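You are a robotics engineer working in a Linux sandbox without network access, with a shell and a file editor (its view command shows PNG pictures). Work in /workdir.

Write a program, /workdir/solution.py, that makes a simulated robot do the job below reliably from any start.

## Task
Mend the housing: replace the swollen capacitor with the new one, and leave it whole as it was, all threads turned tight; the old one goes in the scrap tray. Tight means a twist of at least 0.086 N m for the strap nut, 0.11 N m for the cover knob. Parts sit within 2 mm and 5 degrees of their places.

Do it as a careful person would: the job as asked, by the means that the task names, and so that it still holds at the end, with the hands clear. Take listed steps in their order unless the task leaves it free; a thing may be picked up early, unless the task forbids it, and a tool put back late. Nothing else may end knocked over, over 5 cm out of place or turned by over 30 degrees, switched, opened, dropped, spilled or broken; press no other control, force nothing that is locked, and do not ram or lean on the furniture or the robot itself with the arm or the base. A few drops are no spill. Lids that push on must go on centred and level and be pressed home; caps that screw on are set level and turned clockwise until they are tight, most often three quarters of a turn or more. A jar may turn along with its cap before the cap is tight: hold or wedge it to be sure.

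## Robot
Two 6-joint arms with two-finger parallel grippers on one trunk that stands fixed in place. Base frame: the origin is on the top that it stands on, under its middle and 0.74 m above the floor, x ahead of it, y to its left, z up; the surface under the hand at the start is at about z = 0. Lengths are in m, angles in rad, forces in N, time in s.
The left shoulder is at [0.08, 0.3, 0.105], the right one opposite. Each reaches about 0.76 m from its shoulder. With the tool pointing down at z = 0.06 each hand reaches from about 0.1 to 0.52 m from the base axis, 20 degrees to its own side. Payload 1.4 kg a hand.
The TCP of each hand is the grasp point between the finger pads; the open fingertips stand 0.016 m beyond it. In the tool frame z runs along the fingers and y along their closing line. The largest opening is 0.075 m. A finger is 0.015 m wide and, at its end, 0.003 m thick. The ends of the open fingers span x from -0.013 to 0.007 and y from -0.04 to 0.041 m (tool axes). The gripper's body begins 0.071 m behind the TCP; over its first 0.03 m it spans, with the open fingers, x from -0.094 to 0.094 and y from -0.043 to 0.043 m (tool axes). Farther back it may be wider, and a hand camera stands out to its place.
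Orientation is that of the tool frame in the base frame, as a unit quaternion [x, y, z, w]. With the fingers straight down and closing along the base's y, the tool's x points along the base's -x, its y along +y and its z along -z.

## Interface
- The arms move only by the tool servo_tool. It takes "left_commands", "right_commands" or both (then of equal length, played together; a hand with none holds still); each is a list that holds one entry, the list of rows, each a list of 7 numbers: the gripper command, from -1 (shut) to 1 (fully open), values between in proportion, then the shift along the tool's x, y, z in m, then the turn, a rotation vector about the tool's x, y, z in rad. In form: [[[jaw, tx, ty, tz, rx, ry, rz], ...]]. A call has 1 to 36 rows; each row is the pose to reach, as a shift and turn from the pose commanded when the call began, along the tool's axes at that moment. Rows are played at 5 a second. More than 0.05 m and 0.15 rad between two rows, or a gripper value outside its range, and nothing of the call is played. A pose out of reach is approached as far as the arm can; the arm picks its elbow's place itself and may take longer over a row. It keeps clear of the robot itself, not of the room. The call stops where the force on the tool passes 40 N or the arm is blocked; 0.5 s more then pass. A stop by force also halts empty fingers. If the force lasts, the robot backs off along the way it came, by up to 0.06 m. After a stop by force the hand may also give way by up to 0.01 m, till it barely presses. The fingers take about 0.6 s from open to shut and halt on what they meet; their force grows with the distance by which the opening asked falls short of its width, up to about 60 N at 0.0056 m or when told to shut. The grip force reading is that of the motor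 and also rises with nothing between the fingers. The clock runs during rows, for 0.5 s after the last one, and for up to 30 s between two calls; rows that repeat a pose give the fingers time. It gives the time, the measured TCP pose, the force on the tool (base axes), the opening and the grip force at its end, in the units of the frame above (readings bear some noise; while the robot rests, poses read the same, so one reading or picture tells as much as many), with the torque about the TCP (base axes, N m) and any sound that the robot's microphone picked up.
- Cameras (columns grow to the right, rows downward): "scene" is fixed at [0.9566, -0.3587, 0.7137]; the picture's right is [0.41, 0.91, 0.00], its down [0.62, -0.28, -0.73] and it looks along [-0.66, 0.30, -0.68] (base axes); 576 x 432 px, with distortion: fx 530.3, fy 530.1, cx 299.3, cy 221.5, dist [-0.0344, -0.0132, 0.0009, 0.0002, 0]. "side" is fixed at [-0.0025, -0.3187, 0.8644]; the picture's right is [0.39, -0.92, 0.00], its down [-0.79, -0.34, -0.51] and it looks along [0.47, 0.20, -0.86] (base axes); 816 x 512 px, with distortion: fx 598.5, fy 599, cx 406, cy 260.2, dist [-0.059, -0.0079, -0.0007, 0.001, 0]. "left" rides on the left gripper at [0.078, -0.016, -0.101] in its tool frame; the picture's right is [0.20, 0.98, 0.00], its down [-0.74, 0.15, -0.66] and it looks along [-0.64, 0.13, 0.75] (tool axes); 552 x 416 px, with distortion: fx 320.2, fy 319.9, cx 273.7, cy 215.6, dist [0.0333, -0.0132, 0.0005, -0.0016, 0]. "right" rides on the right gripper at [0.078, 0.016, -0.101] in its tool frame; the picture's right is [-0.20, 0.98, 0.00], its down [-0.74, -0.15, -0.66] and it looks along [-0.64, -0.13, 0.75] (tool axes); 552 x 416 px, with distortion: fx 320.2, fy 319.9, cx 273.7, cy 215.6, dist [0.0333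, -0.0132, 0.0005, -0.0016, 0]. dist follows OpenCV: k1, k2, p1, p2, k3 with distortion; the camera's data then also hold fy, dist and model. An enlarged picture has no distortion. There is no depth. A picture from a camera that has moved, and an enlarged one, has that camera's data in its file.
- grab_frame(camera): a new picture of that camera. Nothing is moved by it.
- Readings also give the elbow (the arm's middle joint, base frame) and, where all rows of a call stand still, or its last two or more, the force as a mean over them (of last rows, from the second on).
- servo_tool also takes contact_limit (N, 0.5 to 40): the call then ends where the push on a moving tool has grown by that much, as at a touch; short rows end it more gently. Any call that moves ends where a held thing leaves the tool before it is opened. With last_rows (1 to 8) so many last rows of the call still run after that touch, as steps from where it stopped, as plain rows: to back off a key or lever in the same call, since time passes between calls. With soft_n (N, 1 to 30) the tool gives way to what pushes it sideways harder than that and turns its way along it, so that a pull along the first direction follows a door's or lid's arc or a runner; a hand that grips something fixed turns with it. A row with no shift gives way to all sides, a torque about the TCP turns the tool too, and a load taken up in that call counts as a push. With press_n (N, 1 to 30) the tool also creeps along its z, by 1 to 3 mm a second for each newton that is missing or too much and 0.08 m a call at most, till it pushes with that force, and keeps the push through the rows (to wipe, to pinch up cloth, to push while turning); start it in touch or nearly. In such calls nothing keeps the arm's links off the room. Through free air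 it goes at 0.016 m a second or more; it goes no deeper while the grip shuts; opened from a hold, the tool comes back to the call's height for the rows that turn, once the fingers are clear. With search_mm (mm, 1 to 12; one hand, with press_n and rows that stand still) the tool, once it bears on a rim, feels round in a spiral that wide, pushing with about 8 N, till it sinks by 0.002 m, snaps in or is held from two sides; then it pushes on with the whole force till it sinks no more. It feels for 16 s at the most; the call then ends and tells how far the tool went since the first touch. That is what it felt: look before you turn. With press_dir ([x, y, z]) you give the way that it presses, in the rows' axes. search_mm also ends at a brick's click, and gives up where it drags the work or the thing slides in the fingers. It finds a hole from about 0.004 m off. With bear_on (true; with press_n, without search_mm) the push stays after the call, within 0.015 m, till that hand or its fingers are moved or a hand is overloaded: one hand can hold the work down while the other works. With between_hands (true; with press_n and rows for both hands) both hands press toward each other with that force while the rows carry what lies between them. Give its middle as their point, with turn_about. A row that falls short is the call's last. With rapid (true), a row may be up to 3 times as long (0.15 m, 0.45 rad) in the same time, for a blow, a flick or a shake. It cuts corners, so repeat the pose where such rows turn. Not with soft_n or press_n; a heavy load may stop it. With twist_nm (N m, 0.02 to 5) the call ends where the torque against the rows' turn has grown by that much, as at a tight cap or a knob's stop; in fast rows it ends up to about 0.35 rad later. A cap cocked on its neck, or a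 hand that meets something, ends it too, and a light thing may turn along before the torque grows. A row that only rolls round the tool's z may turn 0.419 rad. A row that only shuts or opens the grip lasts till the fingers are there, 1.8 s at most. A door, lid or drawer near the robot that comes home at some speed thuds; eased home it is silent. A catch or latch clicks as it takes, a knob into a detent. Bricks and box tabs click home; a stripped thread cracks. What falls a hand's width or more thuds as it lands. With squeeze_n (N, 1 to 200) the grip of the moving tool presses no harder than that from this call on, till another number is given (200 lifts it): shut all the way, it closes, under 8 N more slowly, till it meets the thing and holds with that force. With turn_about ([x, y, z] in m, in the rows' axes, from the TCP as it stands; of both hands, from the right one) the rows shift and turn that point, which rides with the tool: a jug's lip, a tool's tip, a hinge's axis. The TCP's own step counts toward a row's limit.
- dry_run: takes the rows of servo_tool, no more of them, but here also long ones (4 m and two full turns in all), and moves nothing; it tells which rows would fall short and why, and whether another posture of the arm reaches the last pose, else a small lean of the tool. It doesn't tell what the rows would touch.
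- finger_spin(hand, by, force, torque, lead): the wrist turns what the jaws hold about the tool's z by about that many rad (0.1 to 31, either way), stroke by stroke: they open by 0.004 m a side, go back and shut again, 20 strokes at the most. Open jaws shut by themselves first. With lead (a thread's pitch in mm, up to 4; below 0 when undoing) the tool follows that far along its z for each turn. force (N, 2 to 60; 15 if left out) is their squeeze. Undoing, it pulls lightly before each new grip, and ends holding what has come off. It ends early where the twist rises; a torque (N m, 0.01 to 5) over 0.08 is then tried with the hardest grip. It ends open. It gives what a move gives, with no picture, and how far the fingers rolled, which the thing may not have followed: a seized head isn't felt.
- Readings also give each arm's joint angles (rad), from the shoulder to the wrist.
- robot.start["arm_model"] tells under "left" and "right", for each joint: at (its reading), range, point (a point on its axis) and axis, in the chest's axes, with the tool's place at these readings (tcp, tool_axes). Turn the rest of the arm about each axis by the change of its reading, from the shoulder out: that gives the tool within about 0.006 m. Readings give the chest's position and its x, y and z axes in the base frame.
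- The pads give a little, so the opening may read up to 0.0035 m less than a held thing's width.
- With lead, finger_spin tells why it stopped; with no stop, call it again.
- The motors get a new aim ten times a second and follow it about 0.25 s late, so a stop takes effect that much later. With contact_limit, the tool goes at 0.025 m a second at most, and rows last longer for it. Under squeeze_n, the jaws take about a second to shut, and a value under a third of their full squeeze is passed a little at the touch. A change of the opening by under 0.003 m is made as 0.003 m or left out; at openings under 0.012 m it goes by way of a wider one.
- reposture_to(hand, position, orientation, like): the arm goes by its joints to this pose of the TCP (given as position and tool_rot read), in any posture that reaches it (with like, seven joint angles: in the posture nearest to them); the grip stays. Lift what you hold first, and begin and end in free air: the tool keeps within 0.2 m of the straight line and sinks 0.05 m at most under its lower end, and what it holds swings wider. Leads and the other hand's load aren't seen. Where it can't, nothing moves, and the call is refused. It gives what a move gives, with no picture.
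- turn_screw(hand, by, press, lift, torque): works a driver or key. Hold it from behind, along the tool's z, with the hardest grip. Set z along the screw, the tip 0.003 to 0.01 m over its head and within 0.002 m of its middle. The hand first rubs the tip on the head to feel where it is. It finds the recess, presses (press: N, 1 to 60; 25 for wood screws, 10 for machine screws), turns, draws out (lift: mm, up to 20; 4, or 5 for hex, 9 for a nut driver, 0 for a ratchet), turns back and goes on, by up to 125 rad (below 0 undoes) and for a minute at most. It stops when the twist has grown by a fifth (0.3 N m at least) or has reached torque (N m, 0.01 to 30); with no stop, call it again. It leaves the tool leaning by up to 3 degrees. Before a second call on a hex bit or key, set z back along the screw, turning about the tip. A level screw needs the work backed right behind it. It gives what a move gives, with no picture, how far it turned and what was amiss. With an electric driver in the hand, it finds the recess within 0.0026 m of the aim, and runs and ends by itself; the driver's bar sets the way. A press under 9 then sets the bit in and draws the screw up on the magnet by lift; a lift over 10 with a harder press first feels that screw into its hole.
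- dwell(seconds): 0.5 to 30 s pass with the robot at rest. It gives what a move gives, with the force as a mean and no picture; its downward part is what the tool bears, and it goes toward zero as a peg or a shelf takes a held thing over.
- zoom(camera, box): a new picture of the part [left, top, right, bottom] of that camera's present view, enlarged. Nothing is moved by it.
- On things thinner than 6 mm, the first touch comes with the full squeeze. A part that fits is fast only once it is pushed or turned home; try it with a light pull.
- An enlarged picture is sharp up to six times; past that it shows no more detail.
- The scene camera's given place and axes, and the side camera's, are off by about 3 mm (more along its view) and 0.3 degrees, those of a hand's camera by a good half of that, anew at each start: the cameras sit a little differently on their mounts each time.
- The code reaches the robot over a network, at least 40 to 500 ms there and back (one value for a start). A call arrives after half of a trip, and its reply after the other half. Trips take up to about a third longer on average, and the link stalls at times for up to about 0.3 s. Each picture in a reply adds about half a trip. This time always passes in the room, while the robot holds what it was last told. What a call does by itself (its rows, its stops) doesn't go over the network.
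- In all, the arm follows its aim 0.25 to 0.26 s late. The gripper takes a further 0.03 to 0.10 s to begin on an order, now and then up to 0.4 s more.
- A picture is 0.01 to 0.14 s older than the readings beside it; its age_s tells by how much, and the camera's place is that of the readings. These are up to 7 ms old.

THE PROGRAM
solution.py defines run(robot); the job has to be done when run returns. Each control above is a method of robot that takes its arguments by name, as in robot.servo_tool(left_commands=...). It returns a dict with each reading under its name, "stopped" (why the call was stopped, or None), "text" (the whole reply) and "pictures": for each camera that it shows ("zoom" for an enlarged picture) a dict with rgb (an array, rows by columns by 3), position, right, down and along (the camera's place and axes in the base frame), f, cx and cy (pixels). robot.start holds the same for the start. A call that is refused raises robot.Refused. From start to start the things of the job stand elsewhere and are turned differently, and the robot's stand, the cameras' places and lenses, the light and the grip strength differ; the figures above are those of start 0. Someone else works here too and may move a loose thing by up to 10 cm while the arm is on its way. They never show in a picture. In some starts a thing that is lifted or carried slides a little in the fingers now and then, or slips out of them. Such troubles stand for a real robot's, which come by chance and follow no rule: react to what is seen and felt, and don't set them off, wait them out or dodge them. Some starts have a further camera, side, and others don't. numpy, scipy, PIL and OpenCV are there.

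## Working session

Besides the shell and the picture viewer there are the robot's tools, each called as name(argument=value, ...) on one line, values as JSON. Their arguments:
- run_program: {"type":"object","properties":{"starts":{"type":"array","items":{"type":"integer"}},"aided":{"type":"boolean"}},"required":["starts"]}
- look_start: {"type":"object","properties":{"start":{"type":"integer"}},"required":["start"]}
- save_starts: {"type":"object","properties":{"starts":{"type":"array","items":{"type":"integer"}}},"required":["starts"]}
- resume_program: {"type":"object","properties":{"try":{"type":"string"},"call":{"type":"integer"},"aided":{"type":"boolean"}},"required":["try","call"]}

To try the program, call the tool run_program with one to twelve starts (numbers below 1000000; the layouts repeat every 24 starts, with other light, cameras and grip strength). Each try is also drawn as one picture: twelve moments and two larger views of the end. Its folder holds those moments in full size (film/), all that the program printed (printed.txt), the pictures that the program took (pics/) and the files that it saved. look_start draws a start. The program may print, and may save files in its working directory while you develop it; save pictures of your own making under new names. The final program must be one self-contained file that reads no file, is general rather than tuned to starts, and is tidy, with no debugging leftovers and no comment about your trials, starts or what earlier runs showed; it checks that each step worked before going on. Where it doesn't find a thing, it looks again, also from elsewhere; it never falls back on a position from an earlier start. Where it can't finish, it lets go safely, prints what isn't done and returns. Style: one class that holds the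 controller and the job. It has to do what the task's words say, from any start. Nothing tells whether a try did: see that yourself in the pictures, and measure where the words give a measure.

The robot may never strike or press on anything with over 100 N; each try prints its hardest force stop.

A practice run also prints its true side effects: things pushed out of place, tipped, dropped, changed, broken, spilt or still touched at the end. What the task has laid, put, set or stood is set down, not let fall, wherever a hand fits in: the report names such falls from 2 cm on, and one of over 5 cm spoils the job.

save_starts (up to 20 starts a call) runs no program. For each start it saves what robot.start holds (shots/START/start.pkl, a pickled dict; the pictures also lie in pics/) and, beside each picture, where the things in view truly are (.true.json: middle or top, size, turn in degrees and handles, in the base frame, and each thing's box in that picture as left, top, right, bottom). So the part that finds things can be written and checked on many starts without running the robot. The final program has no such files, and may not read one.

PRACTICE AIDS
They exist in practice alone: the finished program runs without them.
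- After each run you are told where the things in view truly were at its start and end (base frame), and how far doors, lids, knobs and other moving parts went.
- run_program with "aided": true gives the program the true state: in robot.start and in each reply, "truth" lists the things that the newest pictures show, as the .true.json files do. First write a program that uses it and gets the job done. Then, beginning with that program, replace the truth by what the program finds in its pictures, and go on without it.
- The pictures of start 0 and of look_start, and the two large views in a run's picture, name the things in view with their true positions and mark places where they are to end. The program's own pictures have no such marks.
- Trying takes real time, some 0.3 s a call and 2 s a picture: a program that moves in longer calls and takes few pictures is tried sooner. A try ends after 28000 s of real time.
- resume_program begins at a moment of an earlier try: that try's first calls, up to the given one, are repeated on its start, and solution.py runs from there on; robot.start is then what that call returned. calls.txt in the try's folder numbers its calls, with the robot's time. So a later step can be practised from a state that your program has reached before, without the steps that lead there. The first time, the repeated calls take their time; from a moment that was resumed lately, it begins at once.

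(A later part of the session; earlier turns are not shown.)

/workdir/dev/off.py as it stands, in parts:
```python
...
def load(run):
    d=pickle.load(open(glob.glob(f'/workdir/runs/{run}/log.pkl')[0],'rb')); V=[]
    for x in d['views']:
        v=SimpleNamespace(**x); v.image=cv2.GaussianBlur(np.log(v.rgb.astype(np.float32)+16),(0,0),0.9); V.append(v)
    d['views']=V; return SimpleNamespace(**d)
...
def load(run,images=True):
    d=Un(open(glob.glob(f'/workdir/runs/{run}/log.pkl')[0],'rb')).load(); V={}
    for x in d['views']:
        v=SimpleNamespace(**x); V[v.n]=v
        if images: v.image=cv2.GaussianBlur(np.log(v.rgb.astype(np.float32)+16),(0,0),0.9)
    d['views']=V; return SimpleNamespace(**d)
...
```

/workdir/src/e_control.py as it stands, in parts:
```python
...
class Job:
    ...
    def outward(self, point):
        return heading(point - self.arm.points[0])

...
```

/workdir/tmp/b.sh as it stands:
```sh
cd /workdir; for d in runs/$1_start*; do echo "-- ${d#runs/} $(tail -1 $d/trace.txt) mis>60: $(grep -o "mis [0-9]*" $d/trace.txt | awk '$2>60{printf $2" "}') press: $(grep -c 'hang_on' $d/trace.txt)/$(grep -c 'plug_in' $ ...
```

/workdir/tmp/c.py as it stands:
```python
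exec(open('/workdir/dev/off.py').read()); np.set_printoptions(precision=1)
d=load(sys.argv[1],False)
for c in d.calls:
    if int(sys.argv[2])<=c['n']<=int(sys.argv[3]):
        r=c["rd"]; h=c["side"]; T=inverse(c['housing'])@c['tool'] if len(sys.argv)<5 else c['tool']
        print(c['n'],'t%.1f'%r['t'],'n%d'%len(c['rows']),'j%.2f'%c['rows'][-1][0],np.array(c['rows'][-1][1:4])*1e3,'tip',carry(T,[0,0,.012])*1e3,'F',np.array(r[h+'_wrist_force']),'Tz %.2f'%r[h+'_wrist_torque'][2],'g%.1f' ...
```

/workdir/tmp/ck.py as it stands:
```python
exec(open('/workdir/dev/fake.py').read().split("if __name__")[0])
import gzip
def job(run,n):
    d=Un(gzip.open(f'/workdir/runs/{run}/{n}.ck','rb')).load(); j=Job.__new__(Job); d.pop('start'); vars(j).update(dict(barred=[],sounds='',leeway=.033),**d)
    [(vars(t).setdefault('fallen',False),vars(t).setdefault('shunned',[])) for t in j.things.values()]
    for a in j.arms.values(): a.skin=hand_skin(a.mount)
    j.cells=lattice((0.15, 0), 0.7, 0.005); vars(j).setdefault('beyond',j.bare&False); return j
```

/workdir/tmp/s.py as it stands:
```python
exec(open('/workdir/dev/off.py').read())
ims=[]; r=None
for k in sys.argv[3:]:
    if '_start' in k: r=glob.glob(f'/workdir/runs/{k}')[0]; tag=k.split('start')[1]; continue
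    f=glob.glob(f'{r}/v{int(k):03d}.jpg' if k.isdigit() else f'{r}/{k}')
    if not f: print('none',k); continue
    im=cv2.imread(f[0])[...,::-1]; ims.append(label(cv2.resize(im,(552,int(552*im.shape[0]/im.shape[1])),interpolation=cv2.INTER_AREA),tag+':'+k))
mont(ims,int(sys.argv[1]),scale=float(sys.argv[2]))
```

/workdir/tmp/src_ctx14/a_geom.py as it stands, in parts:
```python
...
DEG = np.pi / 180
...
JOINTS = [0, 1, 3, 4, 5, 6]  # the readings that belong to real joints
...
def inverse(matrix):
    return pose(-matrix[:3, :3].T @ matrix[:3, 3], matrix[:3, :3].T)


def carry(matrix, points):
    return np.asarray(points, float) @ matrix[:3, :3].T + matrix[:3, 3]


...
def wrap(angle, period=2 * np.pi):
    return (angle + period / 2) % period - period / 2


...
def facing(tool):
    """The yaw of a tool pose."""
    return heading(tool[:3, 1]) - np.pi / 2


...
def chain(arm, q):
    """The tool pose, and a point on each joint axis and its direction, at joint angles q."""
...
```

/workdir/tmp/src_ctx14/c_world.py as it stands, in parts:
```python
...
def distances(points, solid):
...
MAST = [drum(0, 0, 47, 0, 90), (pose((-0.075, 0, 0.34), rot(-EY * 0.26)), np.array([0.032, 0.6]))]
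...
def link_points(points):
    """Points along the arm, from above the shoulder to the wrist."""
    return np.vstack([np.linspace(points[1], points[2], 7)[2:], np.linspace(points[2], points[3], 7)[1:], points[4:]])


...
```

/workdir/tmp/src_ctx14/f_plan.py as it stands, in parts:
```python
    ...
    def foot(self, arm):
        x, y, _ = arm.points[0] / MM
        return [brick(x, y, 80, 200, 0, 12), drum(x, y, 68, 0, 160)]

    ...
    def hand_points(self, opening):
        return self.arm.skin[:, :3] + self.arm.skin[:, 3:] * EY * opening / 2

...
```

run_program(starts=[159,157,161,163,164,165,166,167,168,169,170,171], aided=true)

```text
start 159: the program ran to its end; ended at 1122 s after 597 calls; force stops 0; side effects: none; picture: runs/061_start159/film.png
truly, at the start (base frame, m): brown switch housing middle [0.354, 0.233, 0.049], turned 163.0 degrees; housing cover middle [0.354, 0.233, 0.052], turned 163.0 degrees; new capacitor middle [0.186, 0.133, 0.021], turned -84.0 degrees; cover knob middle [0.354, 0.233, 0.097], turned 163.0 degrees; scrap top [0.648, 0.092, 0.004], turned 169.0 degrees; switch housing leaflet middle [0.386, -0.114, 0.133], turned -179.0 degrees; scrap tray middle [0.648, 0.092, 0.015], turned 169.0 degrees; spares board middle [0.14, 0.086, 0.01], turned -180.0 degrees
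truly, at the end (base frame, m): brown switch housing middle [0.354, 0.234, 0.049], turned 163.0 degrees; capacitor strap middle [0.364, 0.264, 0.062], turned 163.0 degrees; housing cover middle [0.354, 0.234, 0.052], turned 163.0 degrees; new capacitor middle [0.363, 0.263, 0.037], turned 163.0 degrees; strap nut middle [0.392, 0.254, 0.064], turned -149.0 degrees; strap nut middle [0.333, 0.272, 0.064], turned 165.0 degrees; cover knob middle [0.354, 0.234, 0.097], turned -90.0 degrees; swollen capacitor middle [0.658, 0.09, 0.014], turned -111.0 degrees; scrap top [0.648, 0.091, 0.004], turned 169.0 degrees; switch housing leaflet middle [0.386, -0.114, 0.133], turned -179.0 degrees; spares board middle [0.14, 0.086, 0.01], turned -180.0 degrees; scrap tray middle [0.648, 0.091, 0.015], turned 169.0 degrees
Trying again: the nut 1 is not where it was.
The capacitor is replaced and the housing is closed and tight.

start 157: the program ran to its end; ended at 1273 s after 602 calls; force stops 0; side effects: none; picture: runs/061_start157/film.png
truly, at the start (base frame, m): brown switch housing middle [0.308, 0.154, 0.049], turned -159.0 degrees; housing cover middle [0.308, 0.154, 0.052], turned -159.0 degrees; new capacitor middle [0.195, 0.159, 0.016], turned -117.0 degrees; cover knob middle [0.308, 0.154, 0.097], turned -159.0 degrees; scrap top [0.693, 0.075, 0.004], turned 180.0 degrees; switch housing leaflet middle [0.392, -0.115, 0.133], turned 174.0 degrees; spares board middle [0.121, 0.087, 0.01], turned 178.0 degrees; scrap tray middle [0.693, 0.075, 0.015], turned 180.0 degrees
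truly, at the end (base frame, m): brown switch housing middle [0.307, 0.154, 0.049], turned -159.0 degrees; housing cover middle [0.307, 0.154, 0.052], turned -159.0 degrees; new capacitor middle [0.297, 0.183, 0.037], turned 21.0 degrees; cover knob middle [0.307, 0.154, 0.097], turned -36.0 degrees; swollen capacitor middle [0.697, 0.075, 0.014], turned -109.0 degrees; scrap top [0.693, 0.075, 0.004], turned 180.0 degrees; switch housing leaflet middle [0.392, -0.115, 0.133], turned 174.0 degrees; spares board middle [0.121, 0.087, 0.01], turned 178.0 degrees
The capacitor is replaced and the housing is closed and tight.

start 161: the program ran to its end; ended at 1287 s after 637 calls; force stops 0; side effects: none; picture: runs/061_start161/film.png
truly, at the start (base frame, m): brown switch housing middle [0.378, -0.184, 0.049], turned 69.0 degrees; housing cover middle [0.378, -0.184, 0.052], turned 69.0 degrees; new capacitor middle [0.696, -0.151, 0.013], turned -2.0 degrees; cover knob middle [0.378, -0.184, 0.097], turned 69.0 degrees; scrap top [0.145, -0.111, 0.004], turned 4.0 degrees; switch housing leaflet middle [0.461, 0.14, 0.133], turned -11.0 degrees; scrap tray middle [0.145, -0.111, 0.015], turned 4.0 degrees; spares board middle [0.705, -0.075, 0.01], turned 0.0 degrees
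truly, at the end (base frame, m): brown switch housing middle [0.378, -0.184, 0.049], turned 69.0 degrees; housing cover middle [0.378, -0.184, 0.052], turned 71.0 degrees; new capacitor middle [0.407, -0.195, 0.037], turned 69.0 degrees; cover knob middle [0.378, -0.184, 0.097], turned -148.0 degrees; swollen capacitor middle [0.142, -0.117, 0.023], turned 157.0 degrees; scrap top [0.145, -0.111, 0.004], turned 4.0 degrees; switch housing leaflet middle [0.461, 0.14, 0.133], turned -11.0 degrees; scrap tray middle [0.145, -0.111, 0.015], turned 4.0 degrees
The capacitor is replaced and the housing is closed and tight.

start 163: the program ran to its end; ended at 1140 s after 690 calls; force stops 0; side effects: none; picture: runs/061_start163/film.png
truly, at the start (base frame, m): brown switch housing middle [0.405, -0.245, 0.049], turned 20.0 degrees; housing cover middle [0.405, -0.245, 0.052], turned 20.0 degrees; new capacitor middle [0.712, -0.16, 0.014], turned -166.0 degrees; cover knob middle [0.405, -0.245, 0.097], turned 20.0 degrees; scrap top [0.209, -0.091, 0.004], turned -27.0 degrees; switch housing leaflet middle [0.467, 0.148, 0.133], turned 13.0 degrees; scrap tray middle [0.209, -0.091, 0.015], turned -27.0 degrees; spares board middle [0.657, -0.094, 0.01], turned 16.0 degrees
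truly, at the end (base frame, m): brown switch housing middle [0.406, -0.245, 0.049], turned 20.0 degrees; housing cover middle [0.405, -0.245, 0.052], turned 22.0 degrees; new capacitor middle [0.417, -0.274, 0.037], turned -160.0 degrees; cover knob middle [0.406, -0.245, 0.097], turned 140.0 degrees; swollen capacitor middle [0.208, -0.093, 0.023], turned -33.0 degrees; scrap top [0.209, -0.091, 0.004], turned -27.0 degrees; switch housing leaflet middle [0.467, 0.148, 0.133], turned 13.0 degrees; scrap tray middle [0.209, -0.091, 0.015], turned -27.0 degrees; spares board middle [0.657, -0.094, 0.01], turned 16.0 degrees
The capacitor is replaced and the housing is closed and tight.

start 164: the program ran to its end; ended at 1295 s after 641 calls; force stops 0; side effects: none; picture: runs/061_start164/film.png
truly, at the start (base frame, m): brown switch housing middle [0.217, 0.06, 0.049], turned 150.0 degrees; housing cover middle [0.217, 0.06, 0.052], turned 150.0 degrees; new capacitor middle [-0.133, 0.098, 0.021], turned -120.0 degrees; cover knob middle [0.217, 0.06, 0.097], turned 150.0 degrees; scrap top [0.237, -0.227, 0.004], turned 152.0 degrees; scrap tray middle [0.237, -0.227, 0.015], turned 152.0 degrees; rotor ring middle [0.216, -0.386, -0.19], turned 135.0 degrees; motor cover board middle [0.134, -0.304, -0.198], turned 135.0 degrees
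truly, at the end (base frame, m): brown switch housing middle [0.217, 0.061, 0.049], turned 150.0 degrees; housing cover middle [0.217, 0.06, 0.052], turned 147.0 degrees; new capacitor middle [0.232, 0.087, 0.037], turned -30.0 degrees; strap nut middle [0.259, 0.072, 0.064], turned -154.0 degrees; cover knob middle [0.217, 0.061, 0.097], turned -104.0 degrees; swollen capacitor middle [0.224, -0.2, 0.014], turned 145.0 degrees; scrap top [0.237, -0.226, 0.004], turned 152.0 degrees; spares board middle [-0.106, 0.134, 0.01], turned 120.0 degrees; scrap tray middle [0.237, -0.226, 0.015], turned 152.0 degrees; switch housing leaflet middle [-0.179, -0.063, 0.133], turned 135.0 degrees
The capacitor is replaced and the housing is closed and tight.

start 165: the program ran to its end; ended at 1106 s after 640 calls; force stops 0; side effects: none; picture: runs/061_start165/film.png
truly, at the start (base frame, m): brown switch housing middle [0.404, -0.184, 0.049], turned 3.0 degrees; housing cover middle [0.404, -0.184, 0.052], turned 3.0 degrees; new capacitor middle [0.709, -0.144, 0.01], turned -88.0 degrees; cover knob middle [0.404, -0.184, 0.097], turned 3.0 degrees; scrap top [0.194, -0.117, 0.004], turned -16.0 degrees; switch housing leaflet middle [0.442, 0.129, 0.133], turned 9.0 degrees; scrap tray middle [0.194, -0.117, 0.015], turned -16.0 degrees; spares board middle [0.611, -0.107, 0.01], turned 11.0 degrees
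truly, at the end (base frame, m): brown switch housing middle [0.404, -0.184, 0.049], turned 2.0 degrees; housing cover middle [0.404, -0.184, 0.052], turned -4.0 degrees; new capacitor middle [0.405, -0.215, 0.037], turned 2.0 degrees; cover knob middle [0.404, -0.184, 0.097], turned 107.0 degrees; swollen capacitor middle [0.19, -0.121, 0.023], turned -36.0 degrees; scrap top [0.194, -0.117, 0.004], turned -16.0 degrees; switch housing leaflet middle [0.442, 0.129, 0.133], turned 9.0 degrees; scrap tray middle [0.194, -0.117, 0.015], turned -16.0 degrees; spares board middle [0.611, -0.107, 0.01], turned 11.0 degrees
The capacitor is replaced and the housing is closed and tight.

start 166: the program ran to its end; ended at 1230 s after 612 calls; force stops 0; side effects: none; picture: runs/061_start166/film.png
truly, at the start (base frame, m): brown switch housing middle [0.381, 0.227, 0.049], turned 176.0 degrees; housing cover middle [0.381, 0.227, 0.052], turned 176.0 degrees; new capacitor middle [0.149, 0.129, 0.021], turned 12.0 degrees; cover knob middle [0.381, 0.227, 0.097], turned 176.0 degrees; scrap top [0.619, 0.069, 0.004], turned 153.0 degrees; switch housing leaflet middle [0.466, -0.153, 0.133], turned -177.0 degrees; scrap tray middle [0.619, 0.069, 0.015], turned 153.0 degrees; spares board middle [0.162, 0.084, 0.01], turned -170.0 degrees
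truly, at the end (base frame, m): brown switch housing middle [0.38, 0.228, 0.049], turned 176.0 degrees; housing cover middle [0.38, 0.228, 0.052], turned 177.0 degrees; new capacitor middle [0.383, 0.259, 0.037], turned 176.0 degrees; strap nut middle [0.413, 0.257, 0.064], turned -43.0 degrees; strap nut middle [0.352, 0.261, 0.064], turned -80.0 degrees; cover knob middle [0.38, 0.228, 0.097], turned -51.0 degrees; swollen capacitor middle [0.605, 0.078, 0.014], turned -112.0 degrees; scrap top [0.619, 0.069, 0.004], turned 153.0 degrees; switch housing leaflet middle [0.466, -0.153, 0.133], turned -177.0 degrees; spares board middle [0.162, 0.084, 0.01], turned -170.0 degrees; scrap tray middle [0.619, 0.069, 0.015], turned 153.0 degrees
The capacitor is replaced and the housing is closed and tight.

start 167: the program ran to its end; ended at 1297 s after 612 calls; force stops 0; side effects: none; picture: runs/061_start167/film.png
truly, at the start (base frame, m): brown switch housing middle [0.347, -0.234, 0.049], turned -7.0 degrees; housing cover middle [0.347, -0.234, 0.052], turned -7.0 degrees; new capacitor middle [0.709, -0.121, 0.023], turned 47.0 degrees; cover knob middle [0.347, -0.234, 0.097], turned -7.0 degrees; scrap top [0.18, -0.122, 0.004], turned -5.0 degrees; switch housing leaflet middle [0.334, 0.139, 0.133], turned 8.0 degrees; scrap tray middle [0.18, -0.122, 0.015], turned -5.0 degrees; spares board middle [0.676, -0.11, 0.01], turned 26.0 degrees
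truly, at the end (base frame, m): brown switch housing middle [0.346, -0.235, 0.049], turned -7.0 degrees; housing cover middle [0.346, -0.235, 0.052], turned -10.0 degrees; new capacitor middle [0.342, -0.265, 0.037], turned -7.0 degrees; cover knob middle [0.346, -0.235, 0.097], turned 145.0 degrees; swollen capacitor middle [0.174, -0.126, 0.023], turned -34.0 degrees; scrap top [0.18, -0.122, 0.004], turned -5.0 degrees; switch housing leaflet middle [0.334, 0.139, 0.133], turned 8.0 degrees; scrap tray middle [0.18, -0.122, 0.015], turned -5.0 degrees; spares board middle [0.66, -0.114, 0.01], turned 26.0 degrees
The capacitor is replaced and the housing is closed and tight.

start 168: the program ran to its end; ended at 1200 s after 628 calls; force stops 0; side effects: none; picture: runs/061_start168/film.png
truly, at the start (base frame, m): brown switch housing middle [0.392, -0.092, 0.049], turned -34.0 degrees; housing cover middle [0.392, -0.092, 0.052], turned -34.0 degrees; new capacitor middle [0.641, -0.089, 0.021], turned -41.0 degrees; cover knob middle [0.392, -0.092, 0.097], turned -34.0 degrees; scrap top [0.198, -0.075, 0.004], turned 10.0 degrees; switch housing leaflet middle [0.487, 0.143, 0.133], turned -5.0 degrees; scrap tray middle [0.198, -0.075, 0.015], turned 10.0 degrees; spares board middle [0.686, -0.095, 0.01], turned 22.0 degrees
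truly, at the end (base frame, m): brown switch housing middle [0.391, -0.093, 0.049], turned -35.0 degrees; housing cover middle [0.391, -0.092, 0.052], turned -35.0 degrees; new capacitor middle [0.374, -0.118, 0.037], turned -35.0 degrees; cover knob middle [0.391, -0.093, 0.097], turned 65.0 degrees; swollen capacitor middle [0.197, -0.077, 0.023], turned -30.0 degrees; scrap top [0.198, -0.075, 0.004], turned 10.0 degrees; switch housing leaflet middle [0.487, 0.143, 0.133], turned -5.0 degrees; scrap tray middle [0.198, -0.075, 0.015], turned 10.0 degrees
Trying again: the cover slipped out of the fingers.
The capacitor is replaced and the housing is closed and tight.

start 169: the program ran to its end; ended at 1136 s after 656 calls; force stops 0; side effects: none; picture: runs/061_start169/film.png
truly, at the start (base frame, m): brown switch housing middle [0.389, 0.142, 0.049], turned 165.0 degrees; housing cover middle [0.389, 0.142, 0.052], turned 165.0 degrees; new capacitor middle [0.177, 0.089, 0.021], turned 120.0 degrees; cover knob middle [0.389, 0.142, 0.097], turned 165.0 degrees; scrap top [0.641, 0.111, 0.004], turned 171.0 degrees; switch housing leaflet middle [0.493, -0.099, 0.133], turned 179.0 degrees; scrap tray middle [0.641, 0.111, 0.015], turned 171.0 degrees; spares board middle [0.187, 0.046, 0.01], turned -158.0 degrees
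truly, at the end (base frame, m): brown switch housing middle [0.389, 0.142, 0.049], turned 165.0 degrees; capacitor strap middle [0.398, 0.173, 0.062], turned 165.0 degrees; housing cover middle [0.389, 0.143, 0.052], turned 166.0 degrees; new capacitor middle [0.398, 0.172, 0.037], turned -15.0 degrees; cover knob middle [0.389, 0.142, 0.097], turned -85.0 degrees; swollen capacitor middle [0.606, 0.119, 0.014], turned -109.0 degrees; scrap top [0.641, 0.111, 0.004], turned 171.0 degrees; switch housing leaflet middle [0.493, -0.099, 0.133], turned 179.0 degrees; spares board middle [0.187, 0.046, 0.01], turned -158.0 degrees; scrap tray middle [0.641, 0.111, 0.015], turned 171.0 degrees
The capacitor is replaced and the housing is closed and tight.

start 170: the program ran to its end; ended at 1369 s after 630 calls; force stops 0; side effects: none; picture: runs/061_start170/film.png
truly, at the start (base frame, m): brown switch housing middle [0.352, -0.219, 0.049], turned 27.0 degrees; housing cover middle [0.352, -0.219, 0.052], turned 27.0 degrees; new capacitor middle [0.666, -0.16, 0.017], turned -8.0 degrees; cover knob middle [0.352, -0.219, 0.097], turned 27.0 degrees; scrap top [0.151, -0.096, 0.004], turned -16.0 degrees; switch housing leaflet middle [0.492, 0.151, 0.133], turned 2.0 degrees; scrap tray middle [0.151, -0.096, 0.015], turned -16.0 degrees; spares board middle [0.71, -0.092, 0.01], turned -7.0 degrees
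truly, at the end (base frame, m): brown switch housing middle [0.352, -0.219, 0.049], turned 27.0 degrees; housing cover middle [0.352, -0.219, 0.052], turned 30.0 degrees; new capacitor middle [0.366, -0.247, 0.037], turned 27.0 degrees; cover knob middle [0.352, -0.219, 0.097], turned 178.0 degrees; swollen capacitor middle [0.15, -0.095, 0.023], turned -21.0 degrees; scrap top [0.151, -0.096, 0.004], turned -16.0 degrees; switch housing leaflet middle [0.492, 0.151, 0.133], turned 2.0 degrees; scrap tray middle [0.151, -0.096, 0.015], turned -16.0 degrees
Trying again: the new capacitor is not where it was.
The capacitor is replaced and the housing is closed and tight.

start 171: the program ran to its end; ended at 2179 s after 1233 calls; force stops 0; side effects: none; picture: runs/061_start171/film.png
truly, at the start (base frame, m): brown switch housing middle [0.427, 0.221, 0.049], turned -173.0 degrees; housing cover middle [0.427, 0.221, 0.052], turned -173.0 degrees; new capacitor middle [0.121, 0.164, 0.016], turned -79.0 degrees; cover knob middle [0.427, 0.221, 0.097], turned -173.0 degrees; scrap top [0.644, 0.054, 0.004], turned 174.0 degrees; switch housing leaflet middle [0.412, -0.138, 0.133], turned 177.0 degrees; spares board middle [0.156, 0.074, 0.01], turned 170.0 degrees; scrap tray middle [0.644, 0.054, 0.015], turned 174.0 degrees; upper motor cover middle [0.625, -0.07, -0.181], turned 180.0 degrees
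truly, at the end (base frame, m): brown switch housing middle [0.426, 0.221, 0.049], turned -173.0 degrees; housing cover middle [0.426, 0.222, 0.052], turned -171.0 degrees; new capacitor middle [0.423, 0.252, 0.037], turned -172.0 degrees; cover knob middle [0.426, 0.221, 0.097], turned -121.0 degrees; swollen capacitor middle [0.628, 0.058, 0.014], turned -112.0 degrees; scrap top [0.644, 0.054, 0.004], turned 174.0 degrees; switch housing leaflet middle [0.412, -0.138, 0.133], turned 177.0 degrees; spares board middle [0.157, 0.074, 0.01], turned 171.0 degrees; scrap tray middle [0.644, 0.054, 0.015], turned 174.0 degrees; upper motor cover middle [0.625, -0.07, -0.181], turned 180.0 degrees
Trying again: the fingers missed the new capacitor.
Trying again: the fingers missed the new capacitor.
Trying again: the fingers missed the new capacitor.
Trying again: the fingers missed the new capacitor.
Trying again: the fingers missed the new capacitor.
Trying again: the fingers missed the new capacitor.
Trying again: the fingers missed the new capacitor.
Trying again: the fingers missed the new capacitor.
Trying again: the fingers missed the new capacitor.
Trying again: the fingers missed the new capacitor.
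Trying again: a place is out of the arm's reach.
The capacitor is replaced and the housing is closed and tight.
```

```bash
cd /workdir && sed -n '/STEP 3/,/STEP 5/p' runs/061_start171/trace.txt | cut -c1-175 | head -70; bash tmp/b.sh 061 | grep -- '^--' | cut -c1-120
```

```text
12 26 == STEP 3 find the new capacitor real 63
15 31   sight_flat  board d[5.9 8.5 0. ] r[ 0.   0.  -0.2] sup 0.64 n248 v6 err[-0. 10. -0.]
16 31   make_out -> 0.90 new capacitor d[25.5 16.7 12. ] r[ 59.3 -72.1 -43.8] sup 0.90 n135 v7 err[-2.  4. -4.] tilt 90/90
16 31   locate  new capacitor d[25.5 16.7 12. ] r[ 59.3 -72.1 -43.8] err[-2.  4. -4.] tilt 90/90
16 31 == STEP 4 stand the new capacitor ready real 81
21 44   sight  new capacitor d[-2.6 -0.9 -1.5] r[3.9 2.2 0.8] sup 1.00 n109 v8 err[-5.  3. -5.] tilt 89/90
23 46   sight  new capacitor d[ 0.2  1.  -0.3] r[ 0.7 -0.5  0.4] sup 1.00 n104 v9 err[-4.  4. -6.] tilt 90/90
35 61    MISS gap 53.0/37.5
37 64 !! Mishap the fingers missed the new capacitor @ prepare>stand_up>pick>missed>missed
41 70   check_seat  new capacitor d[0. 0. 0.] r[0. 0. 0.] err[-4.  4. -6.] tilt 90/90
43 73   sight_flat  board d[-1.2 -2.4  0. ] r[  0.    0.  179.6] sup 0.70 n248 v10 err[-1.  8.  0.]
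44 73   make_out -> 0.98 new capacitor d[ 0.9 -1.6  1.9] r[ 1.6 -2.   0.5] sup 0.98 n131 v11 err[-3.  2. -4.] tilt 92/90
44 73   locate  new capacitor d[ 0.9 -1.6  1.9] r[ 1.6 -2.   0.5] err[-3.  2. -4.] tilt 92/90
47 82   sight  new capacitor d[-1.9 -0.3  1.3] r[-1.2  2.7 -0.7] sup 1.00 n105 v12 err[-5.  2. -2.] tilt 89/90
49 84   sight  new capacitor d[0.8 0.3 0.1] r[-0.1 -0.9  0.2] sup 1.00 n85 v13 err[-5.  2. -2.] tilt 90/90
59 96    MISS gap 53.0/37.5
61 99 !! Mishap the fingers missed the new capacitor @ prepare>stand_up>pick>missed>missed
65 105   check_seat  new capacitor d[0. 0. 0.] r[0. 0. 0.] err[-5.  2. -2.] tilt 90/90
67 109   sight_flat  board d[-0.8 -3.2  0. ] r[  -0.    -0.  -179.4] sup 0.72 n248 v14 err[-2.  5.  0.]
68 109   make_out -> 0.99 new capacitor d[-0.6 -2.5  0.2] r[-0.4 -1.4  0.5] sup 0.99 n131 v15 err[-5. -0. -3.] tilt 91/90
72 115   sight_flat  board d[-1.9 -0.5  0. ] r[  0.    0.  179.6] sup 0.67 n250 v16 err[-4.  4.  0.]
73 115   make_out -> 1.00 new capacitor d[-2.4 -2.9  1.4] r[ 0.8 -1.8  1. ] sup 1.00 n131 v17 err[-7. -1. -2.] tilt 92/90
73 115   locate  new capacitor d[-2.4 -2.9  1.4] r[ 0.8 -1.8  1. ] err[-7. -1. -2.] tilt 92/90
76 123   sight  new capacitor d[-0.6  0.7  2.8] r[-0.7  1.8 -0.9] sup 1.00 n86 v18 err[-8.  0.  2.] tilt 90/90
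78 125   sight  new capacitor d[ 0.   0.1 -0.4] r[-0.1  0.9 -0.1] sup 1.00 n102 v19 err[-8.  0.  2.] tilt 89/90
89 138    MISS gap 53.0/37.5
91 141 !! Mishap the fingers missed the new capacitor @ prepare>stand_up>pick>missed>missed
95 147   check_seat  new capacitor d[0. 0. 0.] r[0. 0. 0.] err[-8.  0.  2.] tilt 89/90
97 151   sight_flat  board d[ 1.1 -1.5  0. ] r[0. 0. 2.] sup 0.80 n250 v20 err[-3.  3.  0.]
98 151   make_out -> 0.99 new capacitor d[ 0.9 -1.1 -1.3] r[ 0.9 -1.9  0.9] sup 0.99 n131 v21 err[-7. -1. -0.] tilt 91/90
102 156   sight_flat  board d[-1.6 -0.1  0. ] r[0.  0.  1.9] sup 0.70 n252 v22 err[-4.  3.  0.]
103 156   make_out -> 1.00 new capacitor d[ 0.  -2.  -1.1] r[-0.7 -2.5  1. ] sup 1.00 n131 v23 err[-7. -2. -0.] tilt 91/90
105 161   sight_flat  board d[-1.2  0.4  0. ] r[ 0.   0.  88.6] sup 0.62 n275 v24 err[-6.  3.  0.]
106 161   make_out -> 0.98 new capacitor d[-0.1 -2.7 -1.7] r[-0.1 -1.7  1. ] sup 0.98 n105 v25 err[-8. -3. -1.] tilt 91/90
110 166   sight_flat  board d[2.2 0.2 0. ] r[ -0.   -0.  -91.5] sup 0.68 n249 v26 err[-3.  3.  0.]
111 166   make_out -> 0.99 new capacitor d[ 0.3 -1.8 -1.5] r[ 1.9 -1.6  1.1] sup 0.99 n131 v27 err[-7. -2. -1.] tilt 91/90
111 166   locate  new capacitor d[ 0.  -2.  -1.1] r[-0.7 -2.5  1. ] err[-7. -2. -0.] tilt 91/90
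114 175   sight  new capacitor d[-1.2  0.7  3.5] r[ 0.8  1.8 -0.7] sup 1.00 n102 v28 err[-9. -1.  4.] tilt 90/90
117 178   sight  new capacitor d[-0.2 -0.2  0.1] r[ 0.1  0.1 -0.2] sup 1.00 n102 v29 err[-9. -1.  4.] tilt 90/90
131 195    MISS gap 53.0/37.5
133 197 !! Mishap the fingers missed the new capacitor @ prepare>stand_up>pick>missed>missed
137 204   check_seat  new capacitor d[0. 0. 0.] r[0. 0. 0.] err[-9. -1.  4.] tilt 90/90
139 208   sight_flat  board d[ 0.  -1.7  0. ] r[0.  0.  0.8] sup 0.81 n250 v30 err[-3.  1.  0.]
140 208   make_out -> 0.99 new capacitor d[ 1.7 -1.1 -3.5] r[ 1.  -1.7  1. ] sup 0.99 n137 v31 err[-7. -3. -0.] tilt 92/90
144 214   sight_flat  board d[-1.8  1.1  0. ] r[0.  0.  1.6] sup 0.78 n251 v32 err[-5.  3.  0.]
145 214   make_out -> 0.98 new capacitor d[ 1.3 -0.9 -2.5] r[ 1.  -1.9  1.2] sup 0.98 n131 v33 err[-8. -3.  1.] tilt 92/90
147 218   sight_flat  board d[-0.1  0.5  0. ] r[ 0.  0. 89.] sup 0.62 n275 v34 err[-5.  3.  0.]
148 218   make_out -> 0.97 new capacitor d[ 0.8 -1.7 -3. ] r[2.  1.6 0.3] sup 0.97 n102 v35 err[-8. -3.  1.] tilt 89/90
152 224   sight_flat  board d[ 2.6 -3.   0. ] r[ 0.  0. 90.] sup 0.81 n250 v36 err[-3.  0.  0.]
153 224   make_out -> 0.99 new capacitor d[ 1.6 -1.6 -2.8] r[-1.  -1.6  0.9] sup 0.99 n131 v37 err[-7. -3.  1.] tilt 91/90
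155 228   sight_flat  board d[-1.9  4.1  0. ] r[ 0.   0.  -0.7] sup 0.64 n275 v38 err[-5.  4.  0.]
156 228   make_out -> 0.94 new capacitor d[ 0.8 -2.4 -3.7] r[-2.4  0.8 -0.1] sup 0.94 n102 v39 err[-8. -4.  1.] tilt 88/90
156 228   locate  new capacitor d[ 1.6 -1.6 -2.8] r[-1.  -1.6  0.9] err[-7. -3.  1.] tilt 91/90
159 237   sight  new capacitor d[0.  1.8 6. ] r[ 1.7  1.2 -0.2] sup 0.99 n127 v40 err[-7. -1.  7.] tilt 90/90
162 240   sight  new capacitor d[ 0.2  0.2 -0.2] r[0.2 0.1 0. ] sup 0.98 n127 v41 err[-7. -1.  7.] tilt 90/90
176 257    MISS gap 54.1/37.5
178 260 !! Mishap the fingers missed the new capacitor @ prepare>stand_up>pick>missed>missed
182 266   check_seat  new capacitor d[0. 0. 0.] r[0. 0. 0.] err[-7. -1.  7.] tilt 90/90
184 270   sight_flat  board d[ 2.5 -3.6  0. ] r[  -0.    -0.  -178.9] sup 0.78 n250 v42 err[-2.  0.  0.]
185 270   make_out -> 0.96 new capacitor d[ 0.3 -2.1 -5.3] r[-0.5 -0.8  0.3] sup 0.96 n137 v43 err[-7. -3.  1.] tilt 91/90
187 270   make_out -> 0.97 new capacitor d[ 0.2 -2.3 -5.5] r[-0.3 -0.4 -0.1] sup 0.97 n137 v45 err[-7. -3.  1.] tilt 91/90
191 280   sight_flat  board d[-0.8  2.   0. ] r[ 0.   0.  -0.6] sup 0.71 n256 v46 err[-3.  2.  0.]
192 280   make_out -> 0.99 new capacitor d[-0.  -2.2 -5.7] r[ 0.  -1.   0.4] sup 0.99 n131 v47 err[-7. -4.  1.] tilt 91/90
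194 284   sight_flat  board d[-1.3  1.7  0. ] r[ 0.   0.  -0.5] sup 0.64 n275 v48 err[-4.  4.  0.]
195 284   make_out -> 0.96 new capacitor d[-0.9 -3.5 -6.7] r[-1.3  1.  -0.1] sup 0.96 n105 v49 err[-8. -5.  0.] tilt 89/90
199 289   sight_flat  board d[ 1.9 -4.   0. ] r[0.  0.  0.6] sup 0.83 n249 v50 err[-2.  0.  0.]
200 289   make_out -> 0.99 new capacitor d[ 0.4 -2.5 -5.1] r[-0.9 -1.5  0.5] sup 0.99 n131 v51 err[-7. -4.  1.] tilt 92/90
202 293   sight_flat  board d[-1.8  2.9  0. ] r[ 0.   0.  -0.2] sup 0.63 n275 v52 err[-4.  3.  0.]
203 293   make_out -> 0.97 new capacitor d[-0.6 -3.1 -7.4] r[10.6 -7.8  3.6] sup 0.97 n90 v53 err[-7. -5. -4.] tilt 101/90
205 298   sight_flat  board d[ 6.3 -3.6  0. ] r[0.  0.  0.5] sup 0.78 n209 v54 err[ 2. -1.  0.]
-- 061_start157 602 1273 == END mis>60:  press: 2/3/3/4 grasps 11
-- 061_start159 597 1122 == END mis>60:  press: 3/3/3/4 grasps 10
-- 061_start161 637 1287 == END mis>60:  press: 2/3/4/4 grasps 11
-- 061_start163 690 1140 == END mis>60:  press: 6/4/4/4 grasps 11
-- 061_start164 641 1295 == END mis>60:  press: 5/6/3/4 grasps 11
-- 061_start165 640 1106 == END mis>60:  press: 2/2/5/4 grasps 10
-- 061_start166 612 1230 == END mis>60:  press: 2/2/3/4 grasps 11
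-- 061_start167 612 1297 == END mis>60:  press: 2/2/3/4 grasps 11
-- 061_start168 628 1200 == END mis>60:  press: 2/2/5/4 grasps 11
-- 061_start169 656 1136 == END mis>60:  press: 2/2/4/4 grasps 11
-- 061_start170 630 1369 == END mis>60:  press: 2/2/4/4 grasps 11
-- 061_start171 1233 2179 == END mis>60:  press: 3/5/3/4 grasps 12
```

```bash
cd /workdir && python3 tmp/c.py 061_start171 19 36 w | cut -c1-150; python3 tmp/c.py 061_start171 47 60 w | cut -c1-150; grep -E ' grasp|release|STEP [45]' runs/061_start171/trace.txt | head -8; python3 tmp/s.py 3 0.9 061_start171 6 7 9 13 19 29
```

```text
19 t41.1 n1 j0.43 [0. 0. 0.] tip [111.6 151.   93.3] F [0.  0.2 0.9] Tz 0.02 g53.0 L [-3.5  0.5  3.8  2.7  0.1 -4. ] 
20 t44.4 n12 j0.43 [20.4  4.3 43.1] tip [112.8 170.1  54.3] F [-0.9 -0.5  0. ] Tz -0.05 g53.0 L [ 1.1 -3.7  9.  -5.5 -2.   4. ] 
22 t46.5 n3 j0.43 [ 4.2  2.  25.8] tip [111.  166.   30.1] F [-0.5  1.   1.6] Tz 0.02 g53.0 L [ 3.5 -1.   9.  -5.5  2.  -1.5] 
24 t48.0 n1 j0.43 [ 0.3  1.2 -0. ] tip [109.5 167.5  28.2] F [ 1.6 -0.8  1.7] Tz -0.02 g53.0 L [ 3.5  0.3  1.  -1.6  2.  -4. ] 
25 t49.1 n1 j0.43 [-1.4 -1.8 -2.7] tip [110.1 167.6  29. ] F [-0.4 -0.6 -1.6] Tz 0.04 g53.0 L [ 3.5  6.  -9.   5.2  2.   4. ] 
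27 t51.7 n3 j0.43 [ 2.1  4.5 22.7] tip [109.4 168.1  21.1] F [ 0.3 -0.4  1. ] Tz 0.01 g53.0 L [ 3.5  6.5  9.  -5.5  2.   4. ] 
29 t54.0 n2 j0.43 [-0.4 -0.5 11. ] tip [109.4 168.1  21.1] F [-0.1  1.   0.8] Tz -0.03 g53.0 L [ 3.5  6.5  9.  -5.5  2.   4. ] 
31 t56.4 n2 j0.43 [-0.4 -0.5 11. ] tip [109.3 168.2  21. ] F [-0.4  0.4  0.9] Tz -0.01 g53.0 L [ 3.5  6.5  9.  -5.5  2.   4. ] 
33 t58.6 n2 j0.43 [-0.4 -0.7 10.9] tip [109.3 168.2  21. ] F [ 0.6 -0.2  1.1] Tz -0.01 g53.0 L [ 3.5  6.5  9.  -5.5  2.   4. ] 
35 t60.9 n2 j0.43 [-0.4 -0.7 10.9] tip [109.3 168.3  20.9] F [-0.1  0.2  1.1] Tz 0.01 g53.0 L [ 3.5  6.5  9.  -5.5  2.   4. ] 
36 t61.9 n1 j0.60 [0. 0. 0.] tip [109.3 168.3  20.9] F [-0.3  0.   0.9] Tz 0.02 g60.1 L [ 3.5  6.5  9.  -5.5  2.   4. ] 
48 t83.8 n3 j0.43 [ 5.6  3.2 22.1] tip [108.9 165.1  35.5] F [0.5 0.2 1.5] Tz -0.03 g53.0 L [-3.5  4.6  9.  -5.5 -2.  -4. ] 
51 t86.9 n3 j0.43 [ 2.4  1.9 19.2] tip [109.  165.1  27.2] F [-0.9  0.3  0.6] Tz 0.06 g53.0 L [-3.5  6.5  9.  -5.5 -2.  -4. ] 
53 t89.2 n2 j0.43 [ 0.6  0.7 10.9] tip [109.  165.1  27.1] F [0.4 0.3 0.8] Tz -0.01 g53.0 L [-3.5  6.5  9.  -5.5 -2.  -4. ] 
55 t91.4 n2 j0.43 [ 0.5  0.7 10.8] tip [109.  165.1  27. ] F [-0.4  0.4  0.7] Tz 0.01 g53.0 L [-3.5  6.5  9.  -5.5 -2.  -4. ] 
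57 t93.8 n2 j0.43 [ 0.5  0.7 10.7] tip [108.9 165.2  27. ] F [-0.9 -0.3  0.7] Tz 0.01 g53.0 L [-3.5  6.5  9.  -5.5 -2.  -4. ] 
59 t96.1 n2 j0.43 [ 0.5  0.6 10.8] tip [108.9 165.2  26.9] F [0.3 0.1 1.7] Tz 0.00 g53.0 L [-3.5  6.5  9.  -5.5 -2.  -4. ] 
60 t97.1 n1 j0.60 [0. 0. 0.] tip [109.5 164.   26.6] F [ 0.3 -0.8  0.8] Tz 0.02 g60.1 L [-1.5  6.4  7.1  1.9 -0.8 -2.2] 
16 31 == STEP 4 stand the new capacitor ready real 81
565 863  grasp new capacitor lean 7 r 147 elbow 2.58 tip [ 0.6 -0.5 24. ] [-95.1  12.9 -28.1]
572 876  release new capacitor table [301.  222.7  12.6] tilt 89
588 897  grasp new capacitor lean 49 r 235 elbow 2.52 tip [ 0.5  1.3 22.6] [-99.3  12.1   0.5]
595 907  release new capacitor table [306.7 220.6   9.5] tilt 80
611 926  grasp new capacitor lean 51 r 236 elbow 2.53 tip [ 1.3 -0.4 22.8] [-99.9   4.6   0.5]
618 940  release new capacitor table [293.  237.5   1.1] tilt 0
622 944 == STEP 5 take the knob off real 863
```

View /workdir/tmp/a.png

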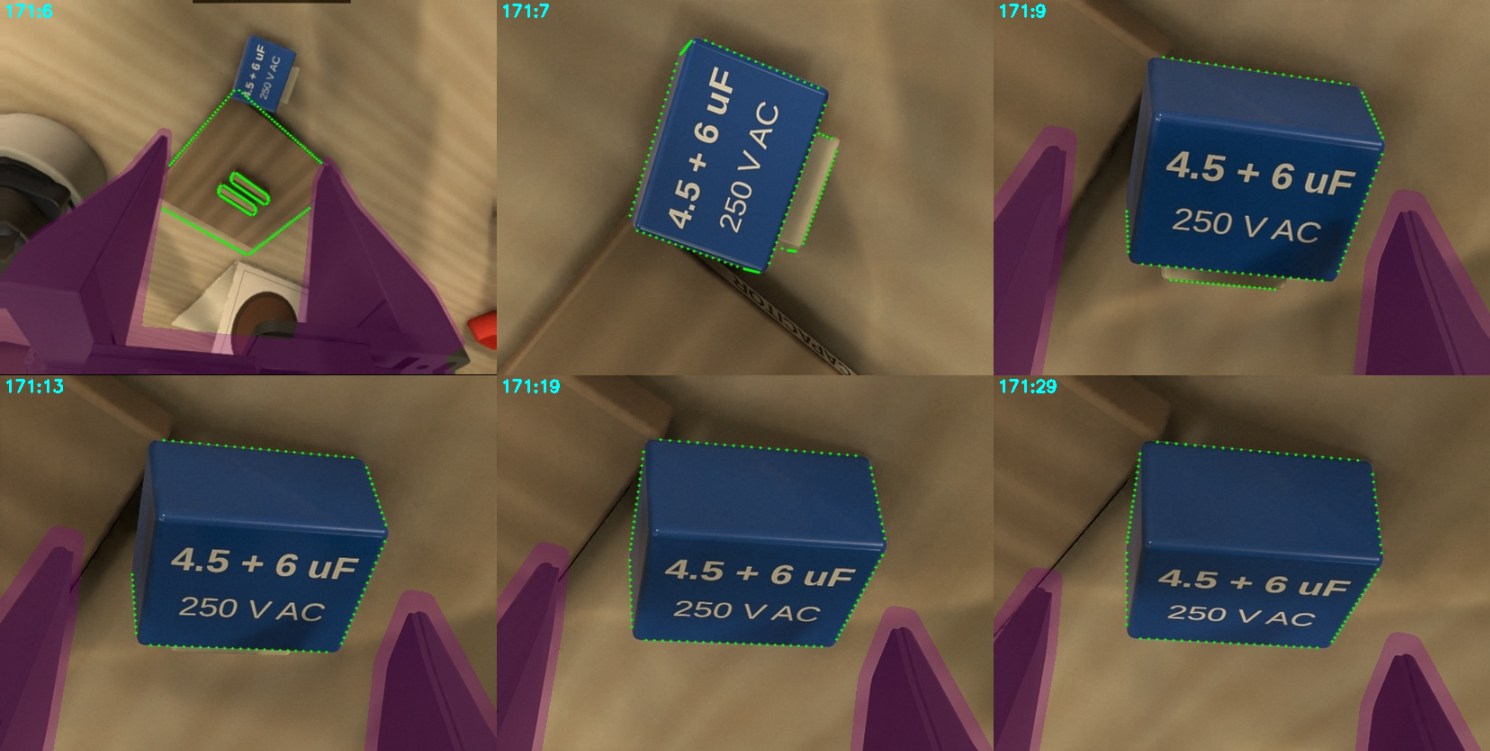

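```bash
cd /workdir && cat > tmp/bl.py <<'E'
exec(open('/workdir/tmp/ck.py').read())
run=sys.argv[1]; d=load(run,False); j=job(run,4); np.set_printoptions(precision=2,suppress=True,linewidth=170)
print(j.arm.low,j.arm.high)
for c in d.calls:
    if c['n'] in map(int,sys.argv[2:]):
        h=c['side']; q=np.array(c['rd'][h+'_joint angles'])[JOINTS]; P=carry(c['tool'],j.hand_points(c['rd'][h+'_finger_gap']))
        D=[distances(P,s) for s in j.foot(j.arm)+MAST]
        L=link_points(chain(j.arm,q)[1])
        print(c['n'],q,'lean %.0f'%(np.arccos(-c['tool'][2,2])/DEG),'roll %.0f'%(wrap(facing(c['tool'])-j.outward(c['tool'][:3,3]))/DEG),[round(x.min()*1e3) for x in D],carry(inverse(c['tool']),P[D[1].argmin()])*1e3)
E
python3 tmp/bl.py 061_start171 22 27 35 59 89 131 176 565;  python3 tmp/bl.py 057_start140 54 73 277; grep -c . runs/061_start171/calls.txt; grep -n 'call ' runs/061_start171/trace.txt | head -5
```

```text
[-2.58 -1.54  0.03 -1.54  0.03 -2.06] [3.02 2.06 3.05 1.54 3.11 2.06]
22 [ 0.78 -0.59  2.57  1.    1.48  0.98] lean 11 roll 82 [12, 13, 106, 108] [  8.  43. -90.]
27 [ 0.78 -0.59  2.61  0.97  1.48  0.97] lean 11 roll 82 [5, 11, 104, 110] [  8.  43. -90.]
35 [ 0.78 -0.59  2.61  0.97  1.48  0.97] lean 11 roll 82 [5, 11, 104, 110] [  8.  43. -90.]
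59 [ 1.04 -0.65  2.59  1.    1.71  1.22] lean 13 roll 83 [10, 16, 84, 90] [  7.   48.5 -62. ]
89 [ 1.29 -0.7   2.59  1.06  1.94  1.47] lean 22 roll 85 [18, 17, 74, 81] [-16.77  48.5  -62.  ]
131 [ 1.52 -0.69  2.57  1.15  2.1   1.72] lean 29 roll 88 [26, 16, 67, 76] [-32.62  48.5  -62.  ]
176 [ 1.47 -0.73  2.58  1.1   1.6  -1.48] lean 9 roll -96 [31, 16, 66, 78] [-16.77 -49.05 -62.  ]
565 [ 0.84 -0.47  2.58  0.91  1.49  0.75] lean 7 roll 70 [8, 21, 106, 114] [  7.   52.4 -62. ]
[-2.58 -1.54  0.03 -1.54  0.03 -2.06] [3.02 2.06 3.05 1.54 3.11 2.06]
54 [ 1.47 -0.32  2.66  1.05  2.49  1.8 ] lean 53 roll 59 [36, 20, 81, 99] [  7.    48.55 -62.  ]
73 [ 0.58 -0.21  2.44  0.98  1.58  0.85] lean 0 roll 60 [56, 47, 112, 128] [  7.    48.55 -50.  ]
277 [ 1.48 -0.34  2.67  1.05  2.48  1.78] lean 53 roll 58 [36, 19, 81, 100] [  7.    48.55 -62.  ]
1233
382:894 1511    call None heard: pop F [-0.7  0.8 -2.5]
403:951 1612    call None heard: snap F [-0.9  0.2 15.9]
```

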